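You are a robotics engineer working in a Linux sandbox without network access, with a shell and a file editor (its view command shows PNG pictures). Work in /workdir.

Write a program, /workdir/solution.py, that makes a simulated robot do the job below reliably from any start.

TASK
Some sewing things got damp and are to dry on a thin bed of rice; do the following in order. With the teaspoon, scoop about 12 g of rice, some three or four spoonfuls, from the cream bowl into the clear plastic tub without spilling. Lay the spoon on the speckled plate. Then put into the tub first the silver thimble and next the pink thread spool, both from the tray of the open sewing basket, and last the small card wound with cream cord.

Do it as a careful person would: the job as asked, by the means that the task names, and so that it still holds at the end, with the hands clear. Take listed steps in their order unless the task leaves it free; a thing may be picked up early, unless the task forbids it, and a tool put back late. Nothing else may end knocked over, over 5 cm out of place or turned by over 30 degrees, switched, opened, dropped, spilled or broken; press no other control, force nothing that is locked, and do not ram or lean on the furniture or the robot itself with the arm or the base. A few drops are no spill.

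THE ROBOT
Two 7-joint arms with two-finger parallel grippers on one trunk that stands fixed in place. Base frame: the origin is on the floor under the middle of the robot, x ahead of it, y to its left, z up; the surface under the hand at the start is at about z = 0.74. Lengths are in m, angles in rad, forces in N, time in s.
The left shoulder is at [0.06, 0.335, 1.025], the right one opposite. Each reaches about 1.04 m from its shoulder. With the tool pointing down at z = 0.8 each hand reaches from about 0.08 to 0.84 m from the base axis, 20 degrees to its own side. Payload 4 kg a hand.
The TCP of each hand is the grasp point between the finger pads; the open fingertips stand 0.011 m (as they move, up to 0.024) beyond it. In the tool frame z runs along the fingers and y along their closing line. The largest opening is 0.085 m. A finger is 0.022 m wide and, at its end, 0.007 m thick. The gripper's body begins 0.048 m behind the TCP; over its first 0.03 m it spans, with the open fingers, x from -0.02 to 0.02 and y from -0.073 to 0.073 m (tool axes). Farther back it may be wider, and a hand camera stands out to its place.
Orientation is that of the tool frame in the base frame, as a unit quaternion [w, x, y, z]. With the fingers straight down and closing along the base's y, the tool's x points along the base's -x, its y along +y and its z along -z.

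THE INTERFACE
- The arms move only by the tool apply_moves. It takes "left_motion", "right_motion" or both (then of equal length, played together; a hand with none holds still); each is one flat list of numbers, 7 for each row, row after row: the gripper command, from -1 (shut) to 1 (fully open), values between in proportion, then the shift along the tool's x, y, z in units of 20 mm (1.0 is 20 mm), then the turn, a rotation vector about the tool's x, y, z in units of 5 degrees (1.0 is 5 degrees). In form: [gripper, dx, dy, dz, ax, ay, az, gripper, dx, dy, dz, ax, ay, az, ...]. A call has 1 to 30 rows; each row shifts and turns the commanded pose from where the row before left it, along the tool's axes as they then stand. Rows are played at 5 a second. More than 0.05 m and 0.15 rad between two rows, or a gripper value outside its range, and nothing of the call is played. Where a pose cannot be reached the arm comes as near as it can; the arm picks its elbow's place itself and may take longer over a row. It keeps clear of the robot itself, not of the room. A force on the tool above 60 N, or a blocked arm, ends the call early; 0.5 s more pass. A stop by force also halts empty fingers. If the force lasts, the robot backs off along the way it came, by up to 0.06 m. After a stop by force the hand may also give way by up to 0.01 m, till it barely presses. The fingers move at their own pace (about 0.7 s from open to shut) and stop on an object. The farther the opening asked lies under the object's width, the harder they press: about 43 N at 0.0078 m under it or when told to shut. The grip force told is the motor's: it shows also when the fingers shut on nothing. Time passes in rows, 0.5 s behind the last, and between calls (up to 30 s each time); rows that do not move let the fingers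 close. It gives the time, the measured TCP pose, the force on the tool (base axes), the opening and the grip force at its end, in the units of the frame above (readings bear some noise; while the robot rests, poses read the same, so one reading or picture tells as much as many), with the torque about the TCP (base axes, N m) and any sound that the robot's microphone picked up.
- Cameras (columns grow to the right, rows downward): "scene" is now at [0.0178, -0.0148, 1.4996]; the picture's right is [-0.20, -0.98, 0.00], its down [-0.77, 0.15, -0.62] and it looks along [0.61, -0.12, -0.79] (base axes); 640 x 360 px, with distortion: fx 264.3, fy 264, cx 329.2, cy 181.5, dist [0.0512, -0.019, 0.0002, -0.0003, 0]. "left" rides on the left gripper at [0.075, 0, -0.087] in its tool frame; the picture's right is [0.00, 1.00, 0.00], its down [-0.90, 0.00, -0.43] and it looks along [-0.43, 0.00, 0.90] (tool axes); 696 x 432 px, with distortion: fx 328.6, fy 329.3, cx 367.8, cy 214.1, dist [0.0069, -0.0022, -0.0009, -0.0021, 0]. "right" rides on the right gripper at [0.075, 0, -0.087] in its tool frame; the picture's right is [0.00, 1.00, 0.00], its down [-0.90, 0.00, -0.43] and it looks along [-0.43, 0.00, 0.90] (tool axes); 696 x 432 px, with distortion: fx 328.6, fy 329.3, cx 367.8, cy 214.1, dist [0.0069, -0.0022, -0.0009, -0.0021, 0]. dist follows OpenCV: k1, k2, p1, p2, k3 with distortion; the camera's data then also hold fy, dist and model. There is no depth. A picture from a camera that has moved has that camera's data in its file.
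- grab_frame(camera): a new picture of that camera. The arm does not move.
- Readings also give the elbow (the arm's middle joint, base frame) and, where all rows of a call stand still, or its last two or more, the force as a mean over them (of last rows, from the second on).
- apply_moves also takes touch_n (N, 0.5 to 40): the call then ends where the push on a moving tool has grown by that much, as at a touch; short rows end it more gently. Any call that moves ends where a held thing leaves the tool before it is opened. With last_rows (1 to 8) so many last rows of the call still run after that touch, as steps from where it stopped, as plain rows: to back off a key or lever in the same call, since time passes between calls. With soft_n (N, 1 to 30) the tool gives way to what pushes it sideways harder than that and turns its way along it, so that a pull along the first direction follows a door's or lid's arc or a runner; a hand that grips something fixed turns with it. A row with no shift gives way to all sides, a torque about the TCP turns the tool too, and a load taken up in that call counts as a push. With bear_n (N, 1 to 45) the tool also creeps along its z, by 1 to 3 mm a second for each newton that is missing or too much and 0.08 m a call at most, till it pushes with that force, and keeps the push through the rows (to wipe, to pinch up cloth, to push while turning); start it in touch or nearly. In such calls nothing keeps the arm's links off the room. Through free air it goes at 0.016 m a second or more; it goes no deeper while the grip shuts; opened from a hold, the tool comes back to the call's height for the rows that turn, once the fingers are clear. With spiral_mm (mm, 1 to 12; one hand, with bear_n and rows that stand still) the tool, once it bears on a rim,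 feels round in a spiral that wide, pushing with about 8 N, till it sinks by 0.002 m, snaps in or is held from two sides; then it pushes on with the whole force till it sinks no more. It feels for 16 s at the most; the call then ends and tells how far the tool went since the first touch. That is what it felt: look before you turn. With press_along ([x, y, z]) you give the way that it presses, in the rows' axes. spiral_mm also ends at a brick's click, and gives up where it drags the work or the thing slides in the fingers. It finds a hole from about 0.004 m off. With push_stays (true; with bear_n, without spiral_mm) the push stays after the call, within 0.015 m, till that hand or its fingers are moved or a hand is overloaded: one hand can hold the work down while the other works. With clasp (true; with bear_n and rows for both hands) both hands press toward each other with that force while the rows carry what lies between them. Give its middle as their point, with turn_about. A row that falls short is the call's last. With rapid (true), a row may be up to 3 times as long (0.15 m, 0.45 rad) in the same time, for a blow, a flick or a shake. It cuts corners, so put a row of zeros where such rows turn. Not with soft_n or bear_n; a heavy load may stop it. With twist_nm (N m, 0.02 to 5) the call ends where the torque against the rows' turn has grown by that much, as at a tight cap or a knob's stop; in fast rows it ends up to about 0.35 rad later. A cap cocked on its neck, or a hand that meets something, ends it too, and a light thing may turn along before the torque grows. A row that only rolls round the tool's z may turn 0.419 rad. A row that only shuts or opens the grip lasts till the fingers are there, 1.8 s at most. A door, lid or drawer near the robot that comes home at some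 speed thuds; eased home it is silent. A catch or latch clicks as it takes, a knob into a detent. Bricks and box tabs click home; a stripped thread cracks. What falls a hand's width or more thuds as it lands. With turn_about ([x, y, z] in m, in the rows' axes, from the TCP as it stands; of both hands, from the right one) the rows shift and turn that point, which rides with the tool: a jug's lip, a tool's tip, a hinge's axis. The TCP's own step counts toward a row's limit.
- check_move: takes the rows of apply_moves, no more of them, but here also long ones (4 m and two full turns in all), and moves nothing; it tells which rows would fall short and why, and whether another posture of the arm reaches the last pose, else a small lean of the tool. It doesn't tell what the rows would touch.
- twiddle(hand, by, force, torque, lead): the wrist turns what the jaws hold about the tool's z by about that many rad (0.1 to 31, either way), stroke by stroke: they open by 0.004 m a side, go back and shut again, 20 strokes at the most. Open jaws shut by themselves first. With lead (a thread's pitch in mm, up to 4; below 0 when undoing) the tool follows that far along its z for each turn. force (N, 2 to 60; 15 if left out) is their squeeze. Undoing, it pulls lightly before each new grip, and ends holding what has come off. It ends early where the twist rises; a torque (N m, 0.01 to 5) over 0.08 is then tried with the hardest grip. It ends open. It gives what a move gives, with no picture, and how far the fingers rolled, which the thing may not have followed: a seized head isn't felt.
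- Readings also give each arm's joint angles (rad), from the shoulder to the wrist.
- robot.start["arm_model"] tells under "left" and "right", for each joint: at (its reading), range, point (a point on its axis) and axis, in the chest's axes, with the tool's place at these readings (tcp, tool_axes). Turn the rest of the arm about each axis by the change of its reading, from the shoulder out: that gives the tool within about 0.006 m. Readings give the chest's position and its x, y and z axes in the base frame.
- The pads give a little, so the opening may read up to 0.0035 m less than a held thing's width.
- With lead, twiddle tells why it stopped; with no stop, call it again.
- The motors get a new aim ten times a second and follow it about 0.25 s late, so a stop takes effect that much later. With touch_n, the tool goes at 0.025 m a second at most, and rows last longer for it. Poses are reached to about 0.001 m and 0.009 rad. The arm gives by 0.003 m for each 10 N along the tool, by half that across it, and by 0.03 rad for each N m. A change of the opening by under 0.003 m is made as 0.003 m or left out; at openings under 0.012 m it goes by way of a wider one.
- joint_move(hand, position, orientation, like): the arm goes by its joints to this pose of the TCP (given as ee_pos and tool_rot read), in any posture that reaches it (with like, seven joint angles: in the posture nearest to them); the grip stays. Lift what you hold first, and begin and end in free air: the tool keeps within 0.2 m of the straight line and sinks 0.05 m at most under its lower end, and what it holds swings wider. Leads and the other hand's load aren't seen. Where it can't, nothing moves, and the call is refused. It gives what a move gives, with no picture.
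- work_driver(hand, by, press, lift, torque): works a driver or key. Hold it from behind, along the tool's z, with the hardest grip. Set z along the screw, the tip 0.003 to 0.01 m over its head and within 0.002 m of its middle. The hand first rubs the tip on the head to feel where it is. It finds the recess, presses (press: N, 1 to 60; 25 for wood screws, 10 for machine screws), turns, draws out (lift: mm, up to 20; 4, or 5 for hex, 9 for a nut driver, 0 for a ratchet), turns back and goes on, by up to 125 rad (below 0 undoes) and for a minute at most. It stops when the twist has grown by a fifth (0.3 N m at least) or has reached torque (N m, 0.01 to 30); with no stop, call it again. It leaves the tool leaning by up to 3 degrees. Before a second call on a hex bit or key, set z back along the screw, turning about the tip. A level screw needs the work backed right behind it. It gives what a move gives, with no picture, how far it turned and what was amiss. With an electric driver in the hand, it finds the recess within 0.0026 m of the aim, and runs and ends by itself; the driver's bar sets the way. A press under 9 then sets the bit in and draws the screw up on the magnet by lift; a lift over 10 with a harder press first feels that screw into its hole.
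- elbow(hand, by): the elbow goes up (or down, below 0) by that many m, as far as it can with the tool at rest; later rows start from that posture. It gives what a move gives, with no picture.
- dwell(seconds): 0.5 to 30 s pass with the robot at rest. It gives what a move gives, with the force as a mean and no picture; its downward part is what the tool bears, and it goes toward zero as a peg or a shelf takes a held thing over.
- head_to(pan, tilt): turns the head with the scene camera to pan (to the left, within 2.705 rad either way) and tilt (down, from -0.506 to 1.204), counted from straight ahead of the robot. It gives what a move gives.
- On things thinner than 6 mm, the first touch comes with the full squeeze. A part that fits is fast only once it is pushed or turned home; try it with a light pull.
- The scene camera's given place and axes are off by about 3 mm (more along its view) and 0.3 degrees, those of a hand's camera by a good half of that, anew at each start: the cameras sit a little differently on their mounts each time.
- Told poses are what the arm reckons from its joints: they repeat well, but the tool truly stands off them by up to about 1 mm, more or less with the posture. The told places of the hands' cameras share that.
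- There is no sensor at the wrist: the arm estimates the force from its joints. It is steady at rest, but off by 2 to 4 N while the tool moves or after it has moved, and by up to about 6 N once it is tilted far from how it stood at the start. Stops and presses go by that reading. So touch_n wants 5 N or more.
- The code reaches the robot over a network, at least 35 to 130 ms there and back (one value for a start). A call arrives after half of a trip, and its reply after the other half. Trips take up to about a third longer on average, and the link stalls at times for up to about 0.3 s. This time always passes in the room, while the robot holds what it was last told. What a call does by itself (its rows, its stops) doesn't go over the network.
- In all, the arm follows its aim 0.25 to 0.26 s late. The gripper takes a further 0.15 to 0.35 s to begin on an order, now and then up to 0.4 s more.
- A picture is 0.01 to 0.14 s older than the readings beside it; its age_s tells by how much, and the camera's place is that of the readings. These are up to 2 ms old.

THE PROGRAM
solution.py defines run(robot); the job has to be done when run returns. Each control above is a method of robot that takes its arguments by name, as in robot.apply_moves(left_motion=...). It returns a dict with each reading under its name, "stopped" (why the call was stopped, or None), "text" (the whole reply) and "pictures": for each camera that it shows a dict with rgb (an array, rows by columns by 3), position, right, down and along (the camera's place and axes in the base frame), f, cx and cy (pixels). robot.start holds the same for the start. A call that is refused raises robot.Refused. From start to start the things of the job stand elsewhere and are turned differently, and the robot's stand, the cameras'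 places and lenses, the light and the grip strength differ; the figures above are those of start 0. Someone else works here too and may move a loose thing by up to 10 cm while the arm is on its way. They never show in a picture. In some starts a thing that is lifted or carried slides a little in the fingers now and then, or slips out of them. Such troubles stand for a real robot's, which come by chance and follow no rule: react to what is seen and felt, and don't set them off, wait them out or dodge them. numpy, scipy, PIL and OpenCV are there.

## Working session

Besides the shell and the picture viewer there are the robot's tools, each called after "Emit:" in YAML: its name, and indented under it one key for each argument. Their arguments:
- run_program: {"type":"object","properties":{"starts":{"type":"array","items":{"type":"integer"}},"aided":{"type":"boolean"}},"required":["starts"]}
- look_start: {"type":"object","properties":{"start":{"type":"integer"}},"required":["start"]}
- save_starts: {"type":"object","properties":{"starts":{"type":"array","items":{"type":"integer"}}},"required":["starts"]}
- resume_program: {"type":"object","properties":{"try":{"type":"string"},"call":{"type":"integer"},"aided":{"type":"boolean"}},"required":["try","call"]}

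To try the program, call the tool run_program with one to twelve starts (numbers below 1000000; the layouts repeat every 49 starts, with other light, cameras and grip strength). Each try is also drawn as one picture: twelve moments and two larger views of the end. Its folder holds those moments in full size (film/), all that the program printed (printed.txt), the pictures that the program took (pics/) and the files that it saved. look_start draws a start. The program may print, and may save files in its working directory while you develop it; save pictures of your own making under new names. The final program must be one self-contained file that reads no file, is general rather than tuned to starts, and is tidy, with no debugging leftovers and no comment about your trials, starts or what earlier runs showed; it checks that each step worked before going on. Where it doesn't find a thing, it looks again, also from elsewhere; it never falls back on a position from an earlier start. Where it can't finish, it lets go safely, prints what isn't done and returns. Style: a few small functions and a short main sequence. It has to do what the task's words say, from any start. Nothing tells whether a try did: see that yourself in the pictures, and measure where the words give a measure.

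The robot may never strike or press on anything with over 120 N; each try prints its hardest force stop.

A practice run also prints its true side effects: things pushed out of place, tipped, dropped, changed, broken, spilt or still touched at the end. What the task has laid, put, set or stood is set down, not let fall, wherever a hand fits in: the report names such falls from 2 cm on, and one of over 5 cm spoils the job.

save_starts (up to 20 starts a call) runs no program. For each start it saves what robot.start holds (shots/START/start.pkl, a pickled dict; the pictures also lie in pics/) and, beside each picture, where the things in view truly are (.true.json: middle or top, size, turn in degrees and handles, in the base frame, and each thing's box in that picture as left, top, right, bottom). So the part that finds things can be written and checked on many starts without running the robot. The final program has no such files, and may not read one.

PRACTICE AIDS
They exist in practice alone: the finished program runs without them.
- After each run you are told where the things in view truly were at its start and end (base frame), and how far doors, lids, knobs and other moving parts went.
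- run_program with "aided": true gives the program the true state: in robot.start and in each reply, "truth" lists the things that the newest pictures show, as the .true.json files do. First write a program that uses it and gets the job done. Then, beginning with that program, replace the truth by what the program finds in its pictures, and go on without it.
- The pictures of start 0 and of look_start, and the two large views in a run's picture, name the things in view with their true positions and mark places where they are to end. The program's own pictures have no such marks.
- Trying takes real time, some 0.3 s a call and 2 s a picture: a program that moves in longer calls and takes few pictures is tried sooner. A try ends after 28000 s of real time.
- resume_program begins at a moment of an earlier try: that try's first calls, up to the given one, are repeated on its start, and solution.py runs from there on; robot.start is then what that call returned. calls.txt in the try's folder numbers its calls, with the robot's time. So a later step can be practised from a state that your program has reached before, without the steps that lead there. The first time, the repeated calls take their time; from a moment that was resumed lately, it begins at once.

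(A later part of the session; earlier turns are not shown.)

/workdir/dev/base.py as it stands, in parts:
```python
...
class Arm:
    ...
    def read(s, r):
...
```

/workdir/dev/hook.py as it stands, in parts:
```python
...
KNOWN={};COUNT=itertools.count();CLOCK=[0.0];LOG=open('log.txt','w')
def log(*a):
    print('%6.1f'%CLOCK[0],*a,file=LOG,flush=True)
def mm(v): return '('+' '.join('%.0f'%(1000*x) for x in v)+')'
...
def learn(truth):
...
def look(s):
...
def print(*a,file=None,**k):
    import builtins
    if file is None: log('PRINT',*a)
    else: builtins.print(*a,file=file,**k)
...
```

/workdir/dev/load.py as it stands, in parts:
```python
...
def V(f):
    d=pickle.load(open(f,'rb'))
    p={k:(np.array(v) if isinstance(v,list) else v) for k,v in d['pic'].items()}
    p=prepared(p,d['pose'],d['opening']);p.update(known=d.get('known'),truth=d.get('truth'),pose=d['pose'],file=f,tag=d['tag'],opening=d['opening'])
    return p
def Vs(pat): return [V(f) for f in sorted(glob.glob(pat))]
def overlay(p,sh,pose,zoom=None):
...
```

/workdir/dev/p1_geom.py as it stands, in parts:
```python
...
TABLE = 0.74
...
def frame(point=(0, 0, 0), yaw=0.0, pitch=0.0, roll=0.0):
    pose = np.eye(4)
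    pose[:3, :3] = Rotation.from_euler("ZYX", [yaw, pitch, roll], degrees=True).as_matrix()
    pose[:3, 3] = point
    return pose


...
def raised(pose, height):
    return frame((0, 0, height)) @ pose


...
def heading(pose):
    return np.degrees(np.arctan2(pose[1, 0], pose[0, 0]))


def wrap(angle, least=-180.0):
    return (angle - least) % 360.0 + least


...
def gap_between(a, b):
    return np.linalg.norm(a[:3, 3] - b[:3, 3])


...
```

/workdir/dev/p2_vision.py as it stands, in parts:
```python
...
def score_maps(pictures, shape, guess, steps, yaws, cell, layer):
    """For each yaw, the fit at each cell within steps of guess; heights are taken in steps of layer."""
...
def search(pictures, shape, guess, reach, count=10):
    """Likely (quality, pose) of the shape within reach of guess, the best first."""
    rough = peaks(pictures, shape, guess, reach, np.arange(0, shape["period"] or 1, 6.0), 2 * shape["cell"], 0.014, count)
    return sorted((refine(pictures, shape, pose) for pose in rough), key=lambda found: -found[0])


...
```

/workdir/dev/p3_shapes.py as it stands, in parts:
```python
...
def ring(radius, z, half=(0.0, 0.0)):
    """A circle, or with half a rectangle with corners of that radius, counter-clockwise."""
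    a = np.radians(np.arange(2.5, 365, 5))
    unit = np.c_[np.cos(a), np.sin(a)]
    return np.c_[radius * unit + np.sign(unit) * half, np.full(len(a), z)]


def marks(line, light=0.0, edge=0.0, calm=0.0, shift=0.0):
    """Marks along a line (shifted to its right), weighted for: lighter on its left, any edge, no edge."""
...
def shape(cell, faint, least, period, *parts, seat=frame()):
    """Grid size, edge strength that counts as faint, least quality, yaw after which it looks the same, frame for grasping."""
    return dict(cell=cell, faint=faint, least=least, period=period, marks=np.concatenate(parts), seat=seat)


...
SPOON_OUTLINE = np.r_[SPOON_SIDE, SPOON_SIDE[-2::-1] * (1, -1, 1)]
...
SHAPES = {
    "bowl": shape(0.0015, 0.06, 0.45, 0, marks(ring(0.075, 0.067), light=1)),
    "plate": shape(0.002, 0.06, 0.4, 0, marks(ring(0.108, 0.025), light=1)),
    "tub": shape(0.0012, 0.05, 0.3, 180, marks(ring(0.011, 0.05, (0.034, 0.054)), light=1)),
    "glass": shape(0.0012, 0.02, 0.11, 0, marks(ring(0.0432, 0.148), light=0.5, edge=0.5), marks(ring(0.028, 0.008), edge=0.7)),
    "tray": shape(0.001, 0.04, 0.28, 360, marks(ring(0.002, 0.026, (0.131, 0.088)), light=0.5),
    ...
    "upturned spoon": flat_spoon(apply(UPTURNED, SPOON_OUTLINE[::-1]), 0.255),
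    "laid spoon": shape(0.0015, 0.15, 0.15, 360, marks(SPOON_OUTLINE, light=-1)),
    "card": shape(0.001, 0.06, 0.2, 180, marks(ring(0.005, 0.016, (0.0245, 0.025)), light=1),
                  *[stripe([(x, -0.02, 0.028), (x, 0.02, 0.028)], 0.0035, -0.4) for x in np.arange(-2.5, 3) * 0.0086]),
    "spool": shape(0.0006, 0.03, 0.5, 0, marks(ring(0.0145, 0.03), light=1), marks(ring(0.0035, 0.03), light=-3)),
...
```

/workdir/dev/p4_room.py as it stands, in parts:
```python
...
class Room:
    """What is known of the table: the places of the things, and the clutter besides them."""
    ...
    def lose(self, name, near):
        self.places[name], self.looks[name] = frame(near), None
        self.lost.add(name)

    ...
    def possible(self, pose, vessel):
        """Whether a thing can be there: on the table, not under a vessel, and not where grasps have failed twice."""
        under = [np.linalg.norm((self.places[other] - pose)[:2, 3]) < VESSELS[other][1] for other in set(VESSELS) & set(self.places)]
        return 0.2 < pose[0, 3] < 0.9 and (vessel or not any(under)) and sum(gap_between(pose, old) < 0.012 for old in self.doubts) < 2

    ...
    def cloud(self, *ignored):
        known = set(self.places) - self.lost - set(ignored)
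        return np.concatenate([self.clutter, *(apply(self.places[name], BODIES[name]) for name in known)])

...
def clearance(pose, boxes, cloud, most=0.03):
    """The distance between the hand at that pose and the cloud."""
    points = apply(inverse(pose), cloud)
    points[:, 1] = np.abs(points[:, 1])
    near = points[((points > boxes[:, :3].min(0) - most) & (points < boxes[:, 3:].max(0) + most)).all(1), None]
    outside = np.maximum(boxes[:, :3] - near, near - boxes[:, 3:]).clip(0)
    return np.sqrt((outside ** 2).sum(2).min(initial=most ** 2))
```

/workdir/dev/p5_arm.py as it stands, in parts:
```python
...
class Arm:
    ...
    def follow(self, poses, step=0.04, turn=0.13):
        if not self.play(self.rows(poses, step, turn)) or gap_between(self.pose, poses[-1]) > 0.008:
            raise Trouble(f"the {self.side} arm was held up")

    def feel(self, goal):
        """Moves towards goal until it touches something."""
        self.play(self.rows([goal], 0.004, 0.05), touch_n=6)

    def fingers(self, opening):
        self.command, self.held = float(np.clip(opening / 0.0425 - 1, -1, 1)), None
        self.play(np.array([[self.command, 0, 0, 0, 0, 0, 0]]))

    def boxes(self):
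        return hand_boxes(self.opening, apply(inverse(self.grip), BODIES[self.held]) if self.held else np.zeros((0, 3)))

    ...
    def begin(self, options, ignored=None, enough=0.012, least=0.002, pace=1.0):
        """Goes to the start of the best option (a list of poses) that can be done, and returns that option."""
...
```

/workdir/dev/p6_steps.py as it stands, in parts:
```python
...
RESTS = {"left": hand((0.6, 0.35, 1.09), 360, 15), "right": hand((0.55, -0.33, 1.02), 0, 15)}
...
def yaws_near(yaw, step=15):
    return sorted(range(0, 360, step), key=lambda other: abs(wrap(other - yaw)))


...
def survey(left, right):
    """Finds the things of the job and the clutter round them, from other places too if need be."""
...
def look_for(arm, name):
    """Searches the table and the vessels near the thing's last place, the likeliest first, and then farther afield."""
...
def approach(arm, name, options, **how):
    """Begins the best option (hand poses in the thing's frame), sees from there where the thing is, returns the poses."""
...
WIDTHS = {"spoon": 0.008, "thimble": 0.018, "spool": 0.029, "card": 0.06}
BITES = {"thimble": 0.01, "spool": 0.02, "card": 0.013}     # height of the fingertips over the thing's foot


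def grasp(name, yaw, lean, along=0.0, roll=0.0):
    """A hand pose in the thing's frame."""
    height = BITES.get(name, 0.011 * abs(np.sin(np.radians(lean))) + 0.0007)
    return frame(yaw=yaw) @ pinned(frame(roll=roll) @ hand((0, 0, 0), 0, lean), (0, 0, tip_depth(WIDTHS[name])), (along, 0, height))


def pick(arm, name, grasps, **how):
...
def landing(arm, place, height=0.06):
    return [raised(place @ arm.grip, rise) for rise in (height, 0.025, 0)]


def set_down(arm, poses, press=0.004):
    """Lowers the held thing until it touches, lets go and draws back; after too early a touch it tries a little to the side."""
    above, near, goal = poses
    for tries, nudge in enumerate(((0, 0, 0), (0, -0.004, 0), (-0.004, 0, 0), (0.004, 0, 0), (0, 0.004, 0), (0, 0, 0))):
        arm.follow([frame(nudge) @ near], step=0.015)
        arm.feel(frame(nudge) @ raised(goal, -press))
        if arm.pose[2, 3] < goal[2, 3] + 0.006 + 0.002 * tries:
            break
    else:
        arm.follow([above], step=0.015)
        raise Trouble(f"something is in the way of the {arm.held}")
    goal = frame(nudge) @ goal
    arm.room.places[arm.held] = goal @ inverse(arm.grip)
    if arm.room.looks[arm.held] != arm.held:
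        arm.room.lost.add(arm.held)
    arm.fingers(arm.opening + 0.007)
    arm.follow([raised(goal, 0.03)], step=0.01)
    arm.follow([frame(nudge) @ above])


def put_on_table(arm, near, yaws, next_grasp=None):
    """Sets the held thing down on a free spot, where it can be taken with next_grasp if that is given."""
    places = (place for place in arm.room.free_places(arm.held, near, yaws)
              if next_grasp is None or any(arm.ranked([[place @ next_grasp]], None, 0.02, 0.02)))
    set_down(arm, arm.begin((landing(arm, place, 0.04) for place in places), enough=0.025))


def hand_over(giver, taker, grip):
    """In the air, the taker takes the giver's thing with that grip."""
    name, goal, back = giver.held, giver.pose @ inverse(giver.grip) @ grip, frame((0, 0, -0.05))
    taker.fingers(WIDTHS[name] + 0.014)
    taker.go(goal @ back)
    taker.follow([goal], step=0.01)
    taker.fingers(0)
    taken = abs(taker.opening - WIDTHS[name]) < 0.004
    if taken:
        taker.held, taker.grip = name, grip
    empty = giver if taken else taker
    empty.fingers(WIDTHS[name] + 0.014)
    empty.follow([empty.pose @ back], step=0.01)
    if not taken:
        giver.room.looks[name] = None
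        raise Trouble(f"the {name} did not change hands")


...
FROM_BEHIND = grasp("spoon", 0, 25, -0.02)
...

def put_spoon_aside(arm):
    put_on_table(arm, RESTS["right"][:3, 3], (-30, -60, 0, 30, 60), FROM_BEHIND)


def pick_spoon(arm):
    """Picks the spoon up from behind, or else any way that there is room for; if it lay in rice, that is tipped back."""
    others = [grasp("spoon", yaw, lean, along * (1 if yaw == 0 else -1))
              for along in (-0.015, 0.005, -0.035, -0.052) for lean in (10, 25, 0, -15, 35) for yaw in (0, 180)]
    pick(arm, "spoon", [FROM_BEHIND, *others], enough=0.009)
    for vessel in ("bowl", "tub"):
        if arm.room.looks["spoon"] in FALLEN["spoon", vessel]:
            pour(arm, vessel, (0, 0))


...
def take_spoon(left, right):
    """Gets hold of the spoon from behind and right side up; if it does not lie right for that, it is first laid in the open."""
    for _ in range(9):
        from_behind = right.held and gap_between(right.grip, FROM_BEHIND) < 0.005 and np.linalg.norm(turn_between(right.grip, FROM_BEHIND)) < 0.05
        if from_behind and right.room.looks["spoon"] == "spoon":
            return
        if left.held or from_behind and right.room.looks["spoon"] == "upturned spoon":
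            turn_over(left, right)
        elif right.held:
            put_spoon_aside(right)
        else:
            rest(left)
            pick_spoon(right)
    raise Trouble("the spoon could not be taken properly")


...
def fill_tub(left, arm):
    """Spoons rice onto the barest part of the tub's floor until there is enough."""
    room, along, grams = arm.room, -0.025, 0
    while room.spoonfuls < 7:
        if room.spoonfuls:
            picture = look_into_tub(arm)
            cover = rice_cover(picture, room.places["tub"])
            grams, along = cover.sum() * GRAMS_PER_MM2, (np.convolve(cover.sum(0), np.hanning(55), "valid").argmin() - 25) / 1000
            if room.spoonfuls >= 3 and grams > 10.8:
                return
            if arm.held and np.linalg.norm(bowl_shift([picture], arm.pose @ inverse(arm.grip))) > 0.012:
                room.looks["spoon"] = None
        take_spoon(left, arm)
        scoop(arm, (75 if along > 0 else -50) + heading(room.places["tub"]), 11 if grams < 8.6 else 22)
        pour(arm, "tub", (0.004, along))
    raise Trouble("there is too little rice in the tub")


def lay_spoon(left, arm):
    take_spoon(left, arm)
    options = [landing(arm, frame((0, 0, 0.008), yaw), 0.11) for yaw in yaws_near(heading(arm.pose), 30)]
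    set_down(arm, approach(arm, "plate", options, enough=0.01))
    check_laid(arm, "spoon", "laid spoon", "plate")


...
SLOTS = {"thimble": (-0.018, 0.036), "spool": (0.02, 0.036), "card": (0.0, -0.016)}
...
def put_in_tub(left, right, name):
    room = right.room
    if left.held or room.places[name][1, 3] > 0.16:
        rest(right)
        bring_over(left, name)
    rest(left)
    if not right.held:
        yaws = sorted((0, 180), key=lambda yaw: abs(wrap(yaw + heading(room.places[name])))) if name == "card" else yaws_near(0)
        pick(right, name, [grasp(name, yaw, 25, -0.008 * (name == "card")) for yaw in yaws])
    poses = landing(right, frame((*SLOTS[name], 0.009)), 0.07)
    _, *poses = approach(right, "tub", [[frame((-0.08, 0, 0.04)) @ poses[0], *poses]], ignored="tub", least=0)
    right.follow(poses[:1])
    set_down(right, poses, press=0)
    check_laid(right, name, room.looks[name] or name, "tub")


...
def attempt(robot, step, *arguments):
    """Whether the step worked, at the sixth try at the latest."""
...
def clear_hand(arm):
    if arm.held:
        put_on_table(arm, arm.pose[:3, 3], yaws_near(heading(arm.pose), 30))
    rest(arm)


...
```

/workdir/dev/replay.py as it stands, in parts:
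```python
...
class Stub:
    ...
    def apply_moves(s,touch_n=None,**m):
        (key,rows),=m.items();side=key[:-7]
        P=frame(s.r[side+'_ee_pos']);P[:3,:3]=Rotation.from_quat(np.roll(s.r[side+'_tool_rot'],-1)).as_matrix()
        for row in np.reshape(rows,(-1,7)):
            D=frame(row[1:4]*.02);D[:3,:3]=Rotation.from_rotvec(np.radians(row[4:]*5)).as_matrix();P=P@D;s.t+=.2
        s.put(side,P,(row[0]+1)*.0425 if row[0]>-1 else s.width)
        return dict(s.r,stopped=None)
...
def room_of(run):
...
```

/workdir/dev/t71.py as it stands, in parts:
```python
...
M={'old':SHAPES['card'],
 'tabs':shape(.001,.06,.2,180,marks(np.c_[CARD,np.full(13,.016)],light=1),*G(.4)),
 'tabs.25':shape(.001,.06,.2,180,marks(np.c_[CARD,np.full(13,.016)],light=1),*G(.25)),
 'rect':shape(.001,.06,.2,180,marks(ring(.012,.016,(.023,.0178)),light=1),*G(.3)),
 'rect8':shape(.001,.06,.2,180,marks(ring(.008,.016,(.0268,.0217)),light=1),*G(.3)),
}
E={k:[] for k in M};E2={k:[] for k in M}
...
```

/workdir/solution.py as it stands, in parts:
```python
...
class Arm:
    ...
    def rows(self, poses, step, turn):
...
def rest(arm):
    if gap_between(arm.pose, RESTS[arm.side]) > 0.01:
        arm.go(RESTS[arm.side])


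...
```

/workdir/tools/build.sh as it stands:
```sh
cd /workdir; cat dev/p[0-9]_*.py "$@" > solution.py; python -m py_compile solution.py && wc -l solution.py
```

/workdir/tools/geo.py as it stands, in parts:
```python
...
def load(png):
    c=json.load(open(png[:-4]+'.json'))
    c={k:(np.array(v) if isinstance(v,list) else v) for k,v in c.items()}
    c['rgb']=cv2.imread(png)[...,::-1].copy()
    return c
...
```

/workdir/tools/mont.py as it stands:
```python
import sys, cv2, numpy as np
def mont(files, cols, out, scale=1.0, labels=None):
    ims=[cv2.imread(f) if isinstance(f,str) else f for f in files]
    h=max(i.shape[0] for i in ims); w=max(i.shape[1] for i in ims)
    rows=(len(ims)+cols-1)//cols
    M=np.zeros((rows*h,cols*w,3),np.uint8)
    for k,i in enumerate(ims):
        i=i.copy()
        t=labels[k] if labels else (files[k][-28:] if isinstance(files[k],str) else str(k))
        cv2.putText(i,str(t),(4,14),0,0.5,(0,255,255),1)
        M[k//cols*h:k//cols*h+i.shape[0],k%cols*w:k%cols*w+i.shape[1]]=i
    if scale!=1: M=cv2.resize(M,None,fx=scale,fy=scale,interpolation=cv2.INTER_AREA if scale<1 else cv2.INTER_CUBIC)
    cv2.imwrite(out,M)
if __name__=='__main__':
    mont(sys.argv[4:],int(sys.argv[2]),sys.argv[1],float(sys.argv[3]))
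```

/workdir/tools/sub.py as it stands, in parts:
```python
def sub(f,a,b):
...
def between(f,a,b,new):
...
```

```bash
cd /workdir; cat >> dev/t71.py <<'E'
print(np.round(np.array(E['old'])[:,1]).astype(int));print(np.round(np.array(E['tabs'])[:,1]).astype(int));print(np.round(np.array(E['rect'])[:,1]).astype(int))
# false peaks over the whole table
for d in sorted(glob.glob('runs/036*'))+['runs/033_start57']:
    S=Vs(d+'/v*survey.pkl')[8:20:2];t=V(sorted(glob.glob(d+'/*pick_spoon.pkl'))[0])['known']['card of piping cord'];o=[]
    for k in ('old','tabs'):
        r=search(S,M[k],frame((.55,-.2,TABLE)),.42)
        dist=[np.linalg.norm(p[:2,3]-t['centre'][:2]) for q,p in r]
        o.append('%s true %.2f near %.2f far %.2f'%(k,max([q for (q,p),x in zip(r,dist) if x<.008],default=0),max([q for (q,p),x in zip(r,dist) if .008<=x<.04],default=0),max([q for (q,p),x in zip(r,dist) if x>=.04],default=0)))
    print(d[5:],*o)
E
OMP_NUM_THREADS=1 python dev/t71.py | tail -16
```

```text
[-2  1 -1  1 -1 -2 -1 -1 -2 -3  2  0 -2 -2 -1  0  2 -2 -1  0 -3  2  3 -5 -4  0  2 -1 -3  0]
[-2  0  0  1 -1 -2  0  0 -2 -2  2  0 -2 -2  0 -1  2 -2 -1  1 -2  2  3 -4 -4  1  2  0 -3  0]
[-2  0  0  1 -1 -2  0  0 -2 -2  2  0 -2 -2  0 -1  2 -2  0  1 -2  2  3 -4 -4  1  2  0 -3  1]
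036_start58 old true 0.64 near 0.28 far -0.01 tabs true 0.74 near 0.33 far 0.00
036_start60 old true 0.61 near 0.23 far -0.01 tabs true 0.73 near 0.28 far -0.00
036_start61 old true 0.55 near 0.25 far 0.00 tabs true 0.68 near 0.34 far 0.01
036_start62 old true 0.56 near 0.25 far -0.01 tabs true 0.73 near 0.32 far -0.01
036_start63 old true 0.65 near 0.26 far -0.00 tabs true 0.71 near 0.21 far -0.01
036_start64 old true 0.65 near 0.29 far 0.01 tabs true 0.78 near 0.32 far 0.00
036_start65 old true 0.37 near 0.08 far -0.01 tabs true 0.49 near 0.00 far 0.00
036_start66 old true 0.57 near 0.25 far -0.01 tabs true 0.68 near 0.30 far 0.01
036_start67 old true 0.50 near 0.24 far 0.01 tabs true 0.62 near 0.26 far -0.00
036_start68 old true 0.52 near 0.25 far -0.01 tabs true 0.54 near 0.28 far -0.02
036_start70 old true 0.38 near 0.24 far 0.00 tabs true 0.40 near -0.06 far -0.02
036_start71 old true 0.55 near 0.19 far 0.01 tabs true 0.70 near 0.33 far -0.00
033_start57 old true 0.19 near 0.00 far -0.00 tabs true 0.19 near 0.00 far -0.01
```

```bash
cd /workdir; python - <<'E'
s=open('dev/t71.py').read()
s=s[:s.index('E={k')]+'''
R={k:[] for k in M}
for d in sorted(glob.glob('runs/028*')+glob.glob('runs/033*')+glob.glob('runs/036*')):
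    fs=sorted(glob.glob(d+'/*pick_card.pkl'))
    if not fs: continue
    p=V(fs[-1]);t=p['known']['card of piping cord'];P=frame((*t['centre'][:2],TABLE),t['yaw'])
    for k,sh in M.items():
        s=score_maps([p],sh,P,14,np.linspace(-6,6,9),.001,.006).max((0,2));i=s.argmax()
        R[k].append(max(s[abs(np.arange(29)-i)>5])/s[i])
for k in M: print(k,np.round(np.percentile(R[k],[50,90,100]),2))
'''
open('dev/t72.py','w').write(s)
E
OMP_NUM_THREADS=1 python dev/t72.py
```

```text
old [0.85 0.94 1.  ]
tabs [0.6  0.66 0.68]
tabs.25 [0.55 0.62 0.65]
rect [0.57 0.67 0.71]
rect8 [0.61 0.7  0.76]
```

```bash
cd /workdir; cat > /tmp/ed.py <<'E'
exec(open('/workdir/tools/sub.py').read())
sub('p3_shapes.py','marks(ring(0.005, 0.016, (0.0245, 0.025)), light=1)','marks(ring(0.012, 0.016, (0.023, 0.0178)), light=1)')
sub('p3_shapes.py','0.0035, -0.4) for','0.0035, -0.3) for')
sub('p4_room.py','gap_between(pose, old) < 0.012 for old','gap_between(pose, old) < 0.025 for old')
sub('p6_steps.py','''    for tries, nudge in enumerate(((0, 0, 0), (0, -0.004, 0), (-0.004, 0, 0), (0.004, 0, 0), (0, 0.004, 0), (0, 0, 0))):''',
'''    for tries, nudge in enumerate(NUDGES):''')
sub('p6_steps.py','''     # height of the fingertips over the thing's foot
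''','''     # height of the fingertips over the thing's foot
NUDGES = np.array([(0, 0, 0), (0, -4, 0), (-5, 0, 0), (5, 0, 0), (0, 4, 0), (-10, 0, 0), (10, 0, 0)]) / 1000
''')
sub('p6_steps.py','''def pick_spoon(arm):
    """Picks the spoon up from behind, or else any way that there is room for; if it lay in rice, that is tipped back."""
''','''def press_flat(arm):
    """A spoon that lies canted would roll in the grip; a touch on the end of its handle settles it."""
    arm.fingers(0)
    options = [[raised(grasp("spoon", yaw, 25, along), rise) for rise in (0.05, 0.02, -0.003)] for yaw, along in ((0, -0.05), (180, 0.06))]
    with contextlib.suppress(NoRoom):
        above, near, goal = approach(arm, "spoon", options, ignored="spoon")
        arm.follow([near])
        arm.feel(goal)
        arm.follow([near, above], step=0.01)


def pick_spoon(arm):
    """Picks the spoon up from behind, or else any way that there is room for; if it lay in rice, that is tipped back."""
    if "spoon" in arm.room.lost:
        look_for(arm, "spoon")
        if arm.room.looks["spoon"] == "spoon":
            press_flat(arm)
''')
sub('p6_steps.py','while room.spoonfuls < 7','while room.spoonfuls < 9')
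between('p6_steps.py','''    if not right.held:
        yaws = sorted((0, 180)''','''    right.follow(poses[:1])
    set_down(right, poses, press=0)''','''    along = -0.008 * (name == "card")
    if not right.held:
        yaws = sorted((0, 180), key=lambda yaw: abs(wrap(yaw + heading(room.places[name])))) if name == "card" else yaws_near(0)
        pick(right, name, [grasp(name, yaw, lean, along) for lean in (25, 12, 0, -12) for yaw in yaws], enough=0.009)
    poses = landing(right, frame((*SLOTS[name], 0.009)), 0.07)
    try:
        _, *poses = approach(right, "tub", [[frame((-0.08, 0, 0.04)) @ poses[0], *poses]], ignored="tub", least=0)
    except NoRoom:
        put_aside(right, grasp(name, 0, 25, along))
        raise
''')
sub('p6_steps.py','''def put_spoon_aside(arm):
    put_on_table(arm, RESTS["right"][:3, 3], (-30, -60, 0, 30, 60), FROM_BEHIND)


''','')
sub('p6_steps.py','put_spoon_aside(right)','put_aside(right, FROM_BEHIND)')
sub('p6_steps.py','''def hand_over(''','''def put_aside(right, next_grasp):
    put_on_table(right, RESTS["right"][:3, 3], (-30, -60, 0, 30, 60), next_grasp)


def hand_over(''')
E
cat tools/sub.py; python /tmp/ed.py; sed -n '/^def put_in_tub/,/^# ---/p' dev/p6_steps.py
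cat > dev/t73.py <<'E'
exec(open('/workdir/dev/replay.py').read())
for d in sorted(glob.glob('runs/036*')+glob.glob('runs/033*')):
    try: room=room_of(d)
    except Exception as e: print(d,e);continue
    arm=Arm(Stub(),'right',room);arm.pose=RESTS['right'];arm.opening=.075
    room.lost|={'spoon'}
    P=room.places['card'];cloud=room.cloud('card');o=[]
    for lean in (25,12,0,-12):
        for yaw in sorted((0, 180), key=lambda yaw: abs(wrap(yaw + heading(P)))):
            g=P@grasp('card',yaw,lean,-.008);ps=[raised(g,h) for h in (.05,.02,0)]
            o.append('%3d'%(1000*min(clearance(p,arm.boxes(),cloud) for p in ps)) if all(map(arm.in_reach,ps)) else '  -')
    print(d[5:],np.round(P[:2,3],2),'%4.0f'%heading(P),*o)
E
OMP_NUM_THREADS=1 python dev/t73.py
```

```text
def sub(f,a,b):
    f='/workdir/dev/'+f;s=open(f).read();assert s.count(a)==1,(f,a,s.count(a));open(f,'w').write(s.replace(a,b))
def between(f,a,b,new):
    f='/workdir/dev/'+f;s=open(f).read();i=s.index(a);j=s.index(b,i) if b else len(s);open(f,'w').write(s[:i]+new+s[j:])
def put_in_tub(left, right, name):
    room = right.room
    if left.held or room.places[name][1, 3] > 0.16:
        rest(right)
        bring_over(left, name)
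    rest(left)
    along = -0.008 * (name == "card")
    if not right.held:
        yaws = sorted((0, 180), key=lambda yaw: abs(wrap(yaw + heading(room.places[name])))) if name == "card" else yaws_near(0)
        pick(right, name, [grasp(name, yaw, lean, along) for lean in (25, 12, 0, -12) for yaw in yaws], enough=0.009)
    poses = landing(right, frame((*SLOTS[name], 0.009)), 0.07)
    try:
        _, *poses = approach(right, "tub", [[frame((-0.08, 0, 0.04)) @ poses[0], *poses]], ignored="tub", least=0)
    except NoRoom:
        put_aside(right, grasp(name, 0, 25, along))
        raise
    right.follow(poses[:1])
    set_down(right, poses, press=0)
    check_laid(right, name, room.looks[name] or name, "tub")


# ---------------------------------------------------------------- the job
033_start49 [0.43 0.01]   20  30  30  30  30  30  30  30  30
033_start50 [0.43 0.12]   15  30  16  30  30  30  30  30  30
033_start51 [ 0.56 -0.02]  -69  30  30  30  30  30  30  30  30
033_start53 [0.5  0.06]  -74  30  30  30  30  30  30  30  30
033_start54 [0.51 0.03]  -11  30  30  30  30  30  30  30  30
033_start56 [0.5  0.09]   38  30   -  30  30  30  30  13  30
runs/033_start57 list index out of range
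033_start58 [0.5  0.02]   79  29  24  30  30  30  30  30  30
033_start59 [0.55 0.04]   12  30   -  30  27  30  30  19  30
033_start69 [0.53 0.1 ]   26  30   -  30  30  30  30  29  30
033_start78 [0.4  0.04]   34  30  17  30  30  30  30  30  30
033_start91 [0.43 0.01]  -54  30  30  30  30  30  30  30  30
036_start58 [0.5  0.02]   79  30  24  30  30  30  30  30  30
036_start60 [ 0.52 -0.04]   39   1  30  21  28  21  25  23  11
036_start61 [0.6  0.03]  -69   8  30  13  30  25  30  30  21
036_start62 [0.48 0.05]   83  16  30  30  30  30  30  30  30
036_start63 [ 0.51 -0.  ]   -5  30   7  29  12  28  14  24  15
036_start64 [0.43 0.08]   63  30   5  30  30  30  30  30  30
036_start65 [0.43 0.08]  -65  30  30  30  30  30  30  30  30
036_start66 [ 0.57 -0.06]   39   0   -   7  11   8  10   9   0
036_start67 [ 0.42 -0.01]   88   3  30  30  30  30  30  30  23
036_start68 [0.52 0.04]   34  30   -  30  18  20  30   0  30
036_start70 [ 0.52 -0.05]    5  15   6  26   9  20  12  14  17
036_start71 [0.5  0.08]  -69   3  30  10  30  23  30  30  20
```

```bash
cd /workdir; cat > dev/e10.py <<'E'

def run(robot):
    learn(robot.start.get('truth'));learn(robot.start.get('truth'))
    room=Room();left,right=Arm(robot,'left',room),Arm(robot,'right',room)
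    tilt=lambda:(right.look() is None,KNOWN['teaspoon']['tilt'],KNOWN['teaspoon']['centre'])[1:]
    try:
        survey(left,right)
        C=lambda n:room.places[n][:3,3]
        for roll in (45,-45,35,-35,55,0):
            ok=attempt(robot,take_spoon,left,right)
            log('TAKEN',ok,tilt())
            if not ok: break
            spot=C('bowl')+(0.0,-.19,.018)
            right.begin([[raised(frame(spot,y,0,roll)@right.grip,.05)] for y in (-30,0,30,-60)],enough=.005)
            right.follow([raised(right.pose,-.05)],step=.01)
            right.fingers(right.opening+.01);right.follow([raised(right.pose,.06)]);room.lose('spoon',(*spot[:2],TABLE))
            log('LAID',roll,tilt())
        clear_hand(right)
    except Exception: log('EXC',traceback.format_exc()[-700:])
_pf=press_flat
def press_flat(arm):
    a=KNOWN['teaspoon'];_pf(arm);arm.look();b=KNOWN['teaspoon'];log('PRESSED',a['tilt'],a['centre'],a['yaw'],'->',b['tilt'],b['centre'],b['yaw'])
E
sh tools/build.sh dev/hook.py dev/e10.py
```

```text
1135 solution.py
```

Emit:
run_program:
  starts: [58]
  aided: true

```text
start 58: the program ran to its end; ended at 293 s after 271 calls; force stops 0; side effects: none; picture: runs/037_start58/film.png
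truly, at the start (base frame, m): teaspoon middle [0.289, -0.041, 0.747], turned -77.0 degrees; cereal bowl middle [0.59, -0.2, 0.774], turned 90.0 degrees; notions tub middle [0.77, -0.18, 0.765], turned 90.0 degrees; plate middle [0.359, -0.496, 0.753], turned 175.0 degrees; thimble middle [0.725, 0.375, 0.82], turned 90.0 degrees; thread spool middle [0.785, 0.35, 0.825], turned 90.0 degrees; card of piping cord middle [0.495, 0.018, 0.755], turned 79.0 degrees; drinking glass middle [0.405, -0.178, 0.814], turned 90.0 degrees; steam iron middle [0.66, 0.169, 0.863], turned -81.0 degrees; starch can cap middle [0.498, 0.342, 0.864], turned 100.0 degrees; thread spool middle [0.65, 0.275, 0.825], turned 90.0 degrees; starch can middle [0.498, 0.342, 0.803], turned 100.0 degrees; steam iron cord middle [0.428, 0.272, 0.749]; thread spool middle [0.605, 0.362, 0.825], turned 90.0 degrees; notions tray middle [0.69, 0.319, 0.821], turned 90.0 degrees
truly, at the end (base frame, m): teaspoon middle [0.586, -0.388, 0.747], turned -30.0 degrees; cereal bowl middle [0.595, -0.171, 0.774], turned 90.0 degrees; notions tub middle [0.77, -0.18, 0.765], turned 90.0 degrees; plate middle [0.359, -0.496, 0.753], turned 175.0 degrees; thimble middle [0.725, 0.375, 0.82], turned 90.0 degrees; thread spool middle [0.785, 0.35, 0.825], turned 90.0 degrees; card of piping cord middle [0.495, 0.018, 0.755], turned 79.0 degrees; sewing basket lid middle [0.69, 0.461, 0.914], turned to 108.0 degrees (shut 0.0, open 108.0); starch can cap middle [0.498, 0.342, 0.864], turned 100.0 degrees; thread spool middle [0.605, 0.362, 0.825], turned 90.0 degrees; thread spool middle [0.65, 0.275, 0.825], turned 90.0 degrees; notions tray middle [0.69, 0.319, 0.821], turned 90.0 degrees; drinking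 glass middle [0.405, -0.178, 0.814], turned 90.0 degrees; starch can middle [0.498, 0.342, 0.803], turned 100.0 degrees; steam iron middle [0.66, 0.169, 0.863], turned -81.0 degrees; elastic roll middle [0.765, 0.272, 0.824], turned 90.0 degrees
truly, parts that move: sewing basket lid turns from 0 (shut) to 108 (open) degrees: 108 at the start, 108 to 108 on the way, 108 at the end; steam iron heat dial turns from 0 (shut) to 270 (open) degrees: 0 at the start, 0 to 0 on the way, 0 at the end
```

```bash
cd /workdir; grep -E "TAKEN|LAID|PRESSED|PRINT|EXC|MOVED cer" runs/037_start58/log.txt; grep -A8 -m2 "look_for spoon" runs/037_start58/log.txt | head -0; grep -B7 PRESSED runs/037_start58/log.txt | head -18 | cut -c1-150
```

```text
  82.6 TAKEN True (1, [0.29, -0.04, 0.797])
  92.9 LAID 45 (18, [0.587, -0.384, 0.747])
 112.9 PRESSED 18 [0.587, -0.384, 0.747] -19.0 -> 5 [0.587, -0.383, 0.747] -19.0
 121.7 TAKEN True (3, [0.587, -0.382, 0.797])
 128.9 MOVED cereal bowl (590 -200 774) -> (595 -171 774) yaw 90.0 tilt 0
 128.9 LAID -45 (13, [0.589, -0.387, 0.747])
 147.9 PRESSED 13 [0.589, -0.387, 0.747] -31.0 -> 0 [0.587, -0.388, 0.747] -31.0
 156.7 TAKEN True (2, [0.588, -0.387, 0.797])
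 163.1 LAID 35 (18, [0.585, -0.384, 0.747])
 181.7 PRESSED 18 [0.585, -0.384, 0.747] -25.0 -> 5 [0.586, -0.383, 0.747] -25.0
 190.3 TAKEN True (3, [0.586, -0.382, 0.796])
 196.6 LAID -35 (13, [0.587, -0.389, 0.747])
 215.9 PRESSED 13 [0.587, -0.389, 0.747] -27.0 -> 0 [0.586, -0.39, 0.747] -27.0
 225.0 TAKEN True (2, [0.587, -0.39, 0.797])
 231.9 LAID 55 (18, [0.59, -0.386, 0.747])
 250.8 PRESSED 18 [0.59, -0.386, 0.747] -33.0 -> 0 [0.591, -0.385, 0.747] -33.0
 259.4 PRINT Trouble: the spoon slipped out.
 276.7 PRESSED 5 [0.58, -0.377, 0.747] -31.0 -> 0 [0.58, -0.376, 0.747] -31.0
 285.2 TAKEN True (0, [0.58, -0.376, 0.797])
 290.6 LAID 0 (5, [0.586, -0.388, 0.747])
 105.5    r (480 -371 869) yaw -45 gap 0.0 elb (213 -254 1409) q [0.5, 0.4, 0.4, 2.2, 0.5, 0.3, -1.4] 
 107.8    r (534 -363 817) yaw -21 gap 0.0 elb (279 -285 1381) q [0.2, 0.6, 0.3, 2.2, 0.7, 0.0, -1.1] 
 107.8 CONFIRM spoon True 0.33 (1 -2) -1
 109.0    r (531 -367 788) yaw -20 gap 0.0 elb (306 -267 1361) q [0.3, 0.6, 0.4, 2.2, 0.7, -0.1, -1.0] 
 111.1    r (532 -366 770) yaw -19 gap 0.0 elb (322 -249 1344) q [0.3, 0.7, 0.4, 2.2, 0.6, -0.2, -1.0] ['stopped in row 7 (right hand): the force on t
 112.9    r (531 -367 817) yaw -20 gap 0.0 elb (278 -290 1382) q [0.2, 0.6, 0.3, 2.2, 0.7, 0.0, -1.0] 
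 112.9 MOVED teaspoon (587 -384 747) -> (587 -383 747) yaw -19.0 tilt 5
 112.9 PRESSED 18 [0.587, -0.384, 0.747] -19.0 -> 5 [0.587, -0.383, 0.747] -19.0
--
 141.2    r (485 -429 869) yaw -15 gap 0.0 elb (196 -386 1419) q [-0.4, 0.4, -0.2, 2.2, 0.6, 0.1, -0.7] 
 143.0    r (540 -357 817) yaw -30 gap 0.0 elb (282 -254 1374) q [0.4, 0.6, 0.3, 2.1, 0.5, 0.1, -1.1] 
 143.0 CONFIRM spoon True 0.27 (3 -2) 2
 144.2    r (539 -361 787) yaw -29 gap 0.0 elb (307 -245 1355) q [0.4, 0.7, 0.4, 2.1, 0.5, 0.0, -1.1] 
 146.1    r (538 -361 769) yaw -29 gap 0.0 elb (321 -229 1339) q [0.4, 0.7, 0.4, 2.2, 0.5, -0.1, -1.1] ['stopped in row 6 (right hand): the force on t
 147.9    r (540 -359 818) yaw -28 gap 0.0 elb (282 -262 1376) q [0.3, 0.6, 0.3, 2.1, 0.5, 0.1, -1.1] 
 147.9 MOVED teaspoon (589 -387 747) -> (587 -388 747) yaw -31.0 tilt 0
 147.9 PRESSED 13 [0.589, -0.387, 0.747] -31.0 -> 0 [0.587, -0.388, 0.747] -31.0
--
```

```bash
cd /workdir; cat > dev/t74.py <<'E'
exec(open('/workdir/dev/load.py').read())
ims=[];names=[]
for d in sorted(glob.glob('runs/036*')+glob.glob('runs/033*')):
    fs=sorted(glob.glob(d+'/*check_laid_spoon*'))
    if not fs: continue
    place=pickle.load(open(fs[0],'rb'))['places']['spoon'];P=Vs(d+'/*check_laid_spoon*')
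    q,pose=search(P[:1],SHAPES['laid spoon'],frame(place[:3,3]),.03,count=4)[0]
    q2=search(P[1:],SHAPES['laid spoon'],frame(place[:3,3]),.03,count=4)[0][0] if len(P)>1 else 0
    ims.append(overlay(P[0],SHAPES['laid spoon'],place,220));names.append('%s %.2f %.2f'%(d[-2:],q,q2))
mont(ims,8,'view/s.png',.85,names)
E
OMP_NUM_THREADS=1 python dev/t74.py
```

```text
(no output)
```

View /workdir/view/s.png

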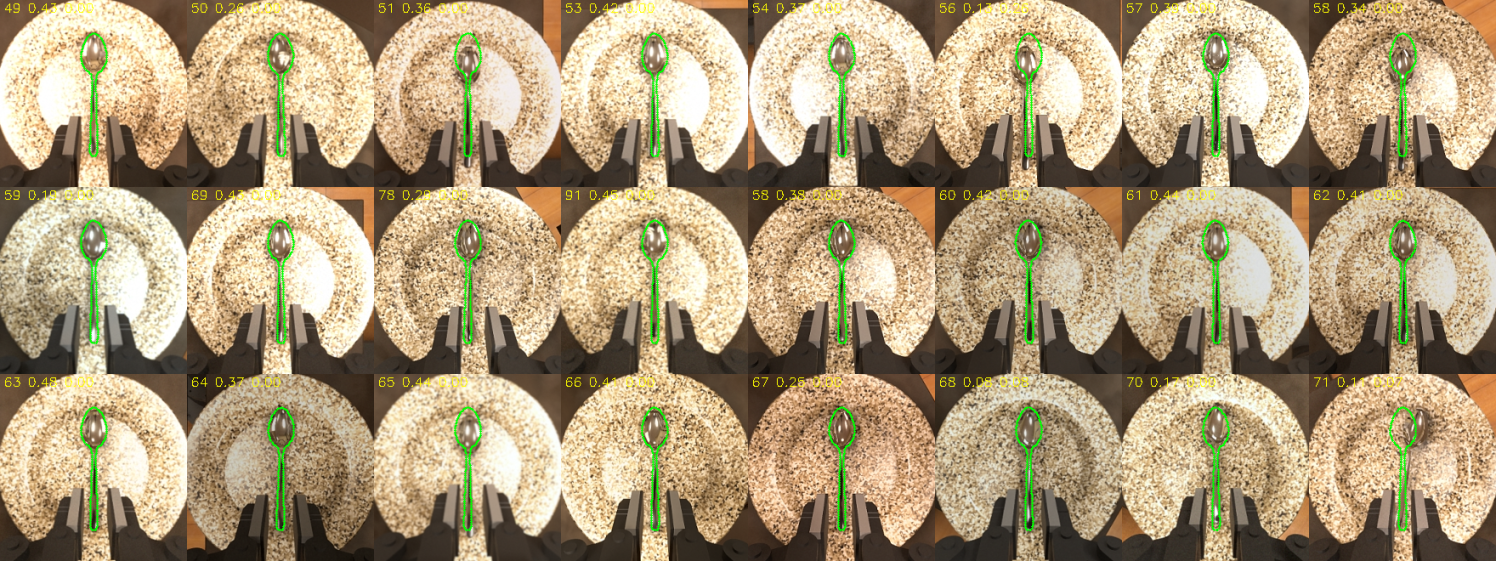

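```bash
cd /workdir; cat > dev/t75.py <<'E'
exec(open('/workdir/dev/load.py').read())
O=SPOON_OUTLINE
M={'old':SHAPES['laid spoon'],'5':shape(.0015,.15,.15,360,marks(O[5:-5],light=-1)),'7':shape(.0015,.15,.15,360,marks(O[7:-7],light=-1)),
   'two':shape(.0015,.15,.15,360,marks(O,light=-1),marks(O[8:-8],light=-1))}
R={k:[] for k in M}
for d in sorted(glob.glob('runs/036*')+glob.glob('runs/033*')):
    fs=sorted(glob.glob(d+'/*check_laid_spoon*'))
    if not fs: continue
    pl=pickle.load(open(fs[0],'rb'))['places'];P=Vs(d+'/*check_laid_spoon*')[:1];S=Vs(d+'/*lay_spoon.pkl')[-1:]
    E=Vs(d+'/v*survey.pkl')[18:20]
    for k,sh in M.items():
        q,pose=search(P,sh,frame(pl['spoon'][:3,3]),.03,count=4)[0]
        R[k].append((q,abs(wrap(heading(pose)-heading(pl['spoon']))),search(E[:1],sh,frame(pl['spoon'][:3,3]),.05,count=6)[0][0]))
for k,r in R.items():
    r=np.array(r);print(k,'true',np.sort(r[:,0])[:6].round(2),'yawerr',np.sort(r[:,1])[-3:].round(),'false',np.sort(r[:,2])[-4:].round(2))
E
OMP_NUM_THREADS=1 python dev/t75.py
```

```text
old true [0.08 0.11 0.13 0.17 0.19 0.25] yawerr [ 6. 14. 96.] false [0.09 0.1  0.1  0.11]
5 true [0.15 0.18 0.23 0.25 0.27 0.31] yawerr [ 8. 10. 24.] false [0.13 0.16 0.16 0.19]
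7 true [0.17 0.18 0.18 0.19 0.21 0.27] yawerr [22. 24. 28.] false [0.2  0.22 0.24 0.25]
two true [0.09 0.2  0.2  0.26 0.26 0.28] yawerr [ 6. 14. 96.] false [0.12 0.13 0.13 0.13]
```

```bash
cd /workdir; python - <<'E'
exec(open('/workdir/tools/sub.py').read())
sub('p3_shapes.py','shape(0.0015, 0.15, 0.15, 360, marks(SPOON_OUTLINE, light=-1))','shape(0.0015, 0.15, 0.16, 360, marks(SPOON_OUTLINE, light=-1), marks(SPOON_OUTLINE[8:-8], light=-1))')
E
grep -H -E "PRINT.*slipped" runs/0[123]*/log.txt | sed -E 's/runs.//; s/.log.txt: */ /; s/PRINT Trouble: the//; s/slipped out.//' | tr '\n' ';'; echo; ls -d runs/0[123]* | wc -l;  grep -l ">> put_in_tub card" runs/0[123]*/log.txt | wc -l
```

```text
013_start18 142.3  spoon ;019_start18 97.6  spoon ;019_start30 238.4  thimble ;019_start31 115.2  spoon ;019_start32 103.4  spoon ;022_start0 125.7  spoon ;026_start40 152.5  spoon ;026_start42 146.5  spoon ;027_start32 305.8  thimble ;033_start58 380.9  card ;036_start65 81.9  spoon ;036_start66 376.7  spoon ;036_start71 85.6  spoon ;037_start58 259.4  spoon ;
120
64
```

```bash
cd /workdir; for r in 019_start30 027_start32 033_start58; do echo == $r; grep -v "^ *[0-9.]*    [lr] " runs/$r/log.txt | grep -B3 -A14 -m1 "PRINT.*\(thimble\|card\) slipped" | cut -c1-120; done
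```

```text
== 019_start30
 222.4 FIND thimble True 0.16 (-1 -0) cpu 0
 226.2 CONFIRM thimble True 0.20 (0 -0)
 231.7 >> put_on_table
 238.4 PRINT Trouble: the thimble slipped out.
 238.4 >> put_in_tub thimble
 242.2 >> pick thimble
 243.4 >> look_for thimble
 248.3 MOVED thimble (775 425 820) -> (378 71 750) yaw 102.0 tilt 0
 252.0 FIND thimble True 0.33 (-2 -1) cpu 0
 253.9 CONFIRM thimble False 0.07 (-2 -1)
 253.9 >> look_for thimble
 259.4 FIND thimble True 0.46 (-1 -2) cpu 0
 261.3 CONFIRM thimble True 0.31 (-1 -2)
 270.5 INHAND 42 thimble off (2 1 1) tilt 0 vs 0
 270.5 CONFIRM tub True 0.87 (-1 -0) -0
 278.2 MOVED thimble (802 -93 851) -> (801 -92 756) yaw 101.0 tilt 14
 278.2 << check_laid 1
 278.2 >> put_in_tub spool
== 027_start32
 285.1 >> look_for thimble
 291.0 FIND thimble True 0.43 (1 0) cpu 0
 298.8 CONFIRM thimble True 0.39 (-2 -1)
 305.8 PRINT Trouble: the thimble slipped out.
 305.8 >> put_in_tub thimble
 305.8 >> pick thimble
 306.9 >> look_for thimble
 308.7 MOVED thimble (343 49 750) -> (449 -35 750) yaw -23.0 tilt 0
 313.1 FIND thimble True 0.68 (-2 0) cpu 0
 315.9 CONFIRM thimble True 0.59 (-2 0)
 324.4 INHAND 48 thimble off (1 -1 -2) tilt 7 vs 0
 324.4 CONFIRM tub True 0.87 (-1 -1) -0
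 332.0 MOVED thimble (753 -95 849) -> (751 -93 758) yaw 41.0 tilt 7
 332.0 << check_laid 1
 332.0 >> put_in_tub spool
 335.1 >> pick spool
 336.2 >> look_for spool
 341.8 FIND spool True 0.97 (1 -0) cpu 0
== 033_start58
 370.5 CONFIRM card True 0.70 (1 -2) 2
 377.3 PRINT Trouble: the right arm was held up.
 377.3 >> put_in_tub card
 380.9 PRINT Trouble: the card slipped out.
 380.9 >> put_in_tub card
 380.9 >> pick card
 382.5 >> look_for card
 384.2 MOVED card of piping cord (495 18 755) -> (494 12 755) yaw 82.0 tilt 0
 387.9 FIND card False ('tub',) None (197 -207 -2) y0/82.0 tilt 0 cpu 1
 394.3 FIND card False (None,) None (197 -207 -2) y0/82.0 tilt 0 cpu 1
 400.7 FIND card False ('bowl',) None (197 -207 -2) y0/82.0 tilt 0 cpu 1
 407.2 FIND card False (None,) None (197 -207 -2) y0/82.0 tilt 0 cpu 1
 414.4 FIND card False (None,) None (197 -207 -2) y0/82.0 tilt 0 cpu 1
 422.1 FIND card True 0.81 (2 -1) 4 cpu 1
 426.3 CONFIRM card True 0.71 (1 -2) 2
 437.1 INHAND 68 card off (1 1 -1) tilt 2 vs 1
 437.1 CONFIRM tub True 0.69 (3 -1) 0
 445.8 MOVED notions tub (770 -175 765) -> (770 -179 765) yaw 91.0 tilt 0
```

```bash
cd /workdir; cat > dev/e11.py <<'E'

TODO={('left','thimble'),('left','spool'),('right','thimble'),('right','spool'),('right','card')};DUE={}
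_play=Arm.play
def play(s,rows,**stops):
    key=(s.side,s.held)
    if key in TODO:
        left_rows=DUE.setdefault(key,int(RNG.integers(3,24)))
        if left_rows<len(rows) and not stops:
            TODO.discard(key);_play(s,rows[:left_rows]) if left_rows else None
            o=(s.opening+.008)/.0425-1;log('DROP',s.held,s.side,mm(s.pose[:3,3]))
            more=rows[left_rows:left_rows+8].copy();more=np.r_[more,np.zeros((8-len(more),7))];more[:,0]=-1;more[:3,0]=o
            s.robot.apply_moves(**{s.side+'_motion':[o,0,0,0,0,0,0]+more.ravel().tolist()})
            return _play(s,np.array([[-1.,0,0,0,0,0,0]]))
        DUE[key]=max(left_rows-len(rows),0)
    return _play(s,rows,**stops)
Arm.play=play
def run(robot):
    global RNG
    learn(robot.start.get('truth'));learn(robot.start.get('truth'))
    RNG=np.random.default_rng(int(KNOWN['teaspoon']['yaw'])%100+7)
    room=Room();left,right=Arm(robot,'left',room),Arm(robot,'right',room)
    try:
        survey(left,right)
        for name in SLOTS:
            log('RESULT',name,attempt(robot,put_in_tub,left,right,name))
            for arm in (left,right):
                if arm.held: attempt(robot,clear_hand,arm)
        rest(right)
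    except Exception: log('EXC',traceback.format_exc()[-700:])
E
sh tools/build.sh dev/hook.py dev/e11.py; python -c "import ast;ast.parse(open('solution.py').read())"
```

```text
1142 solution.py
```

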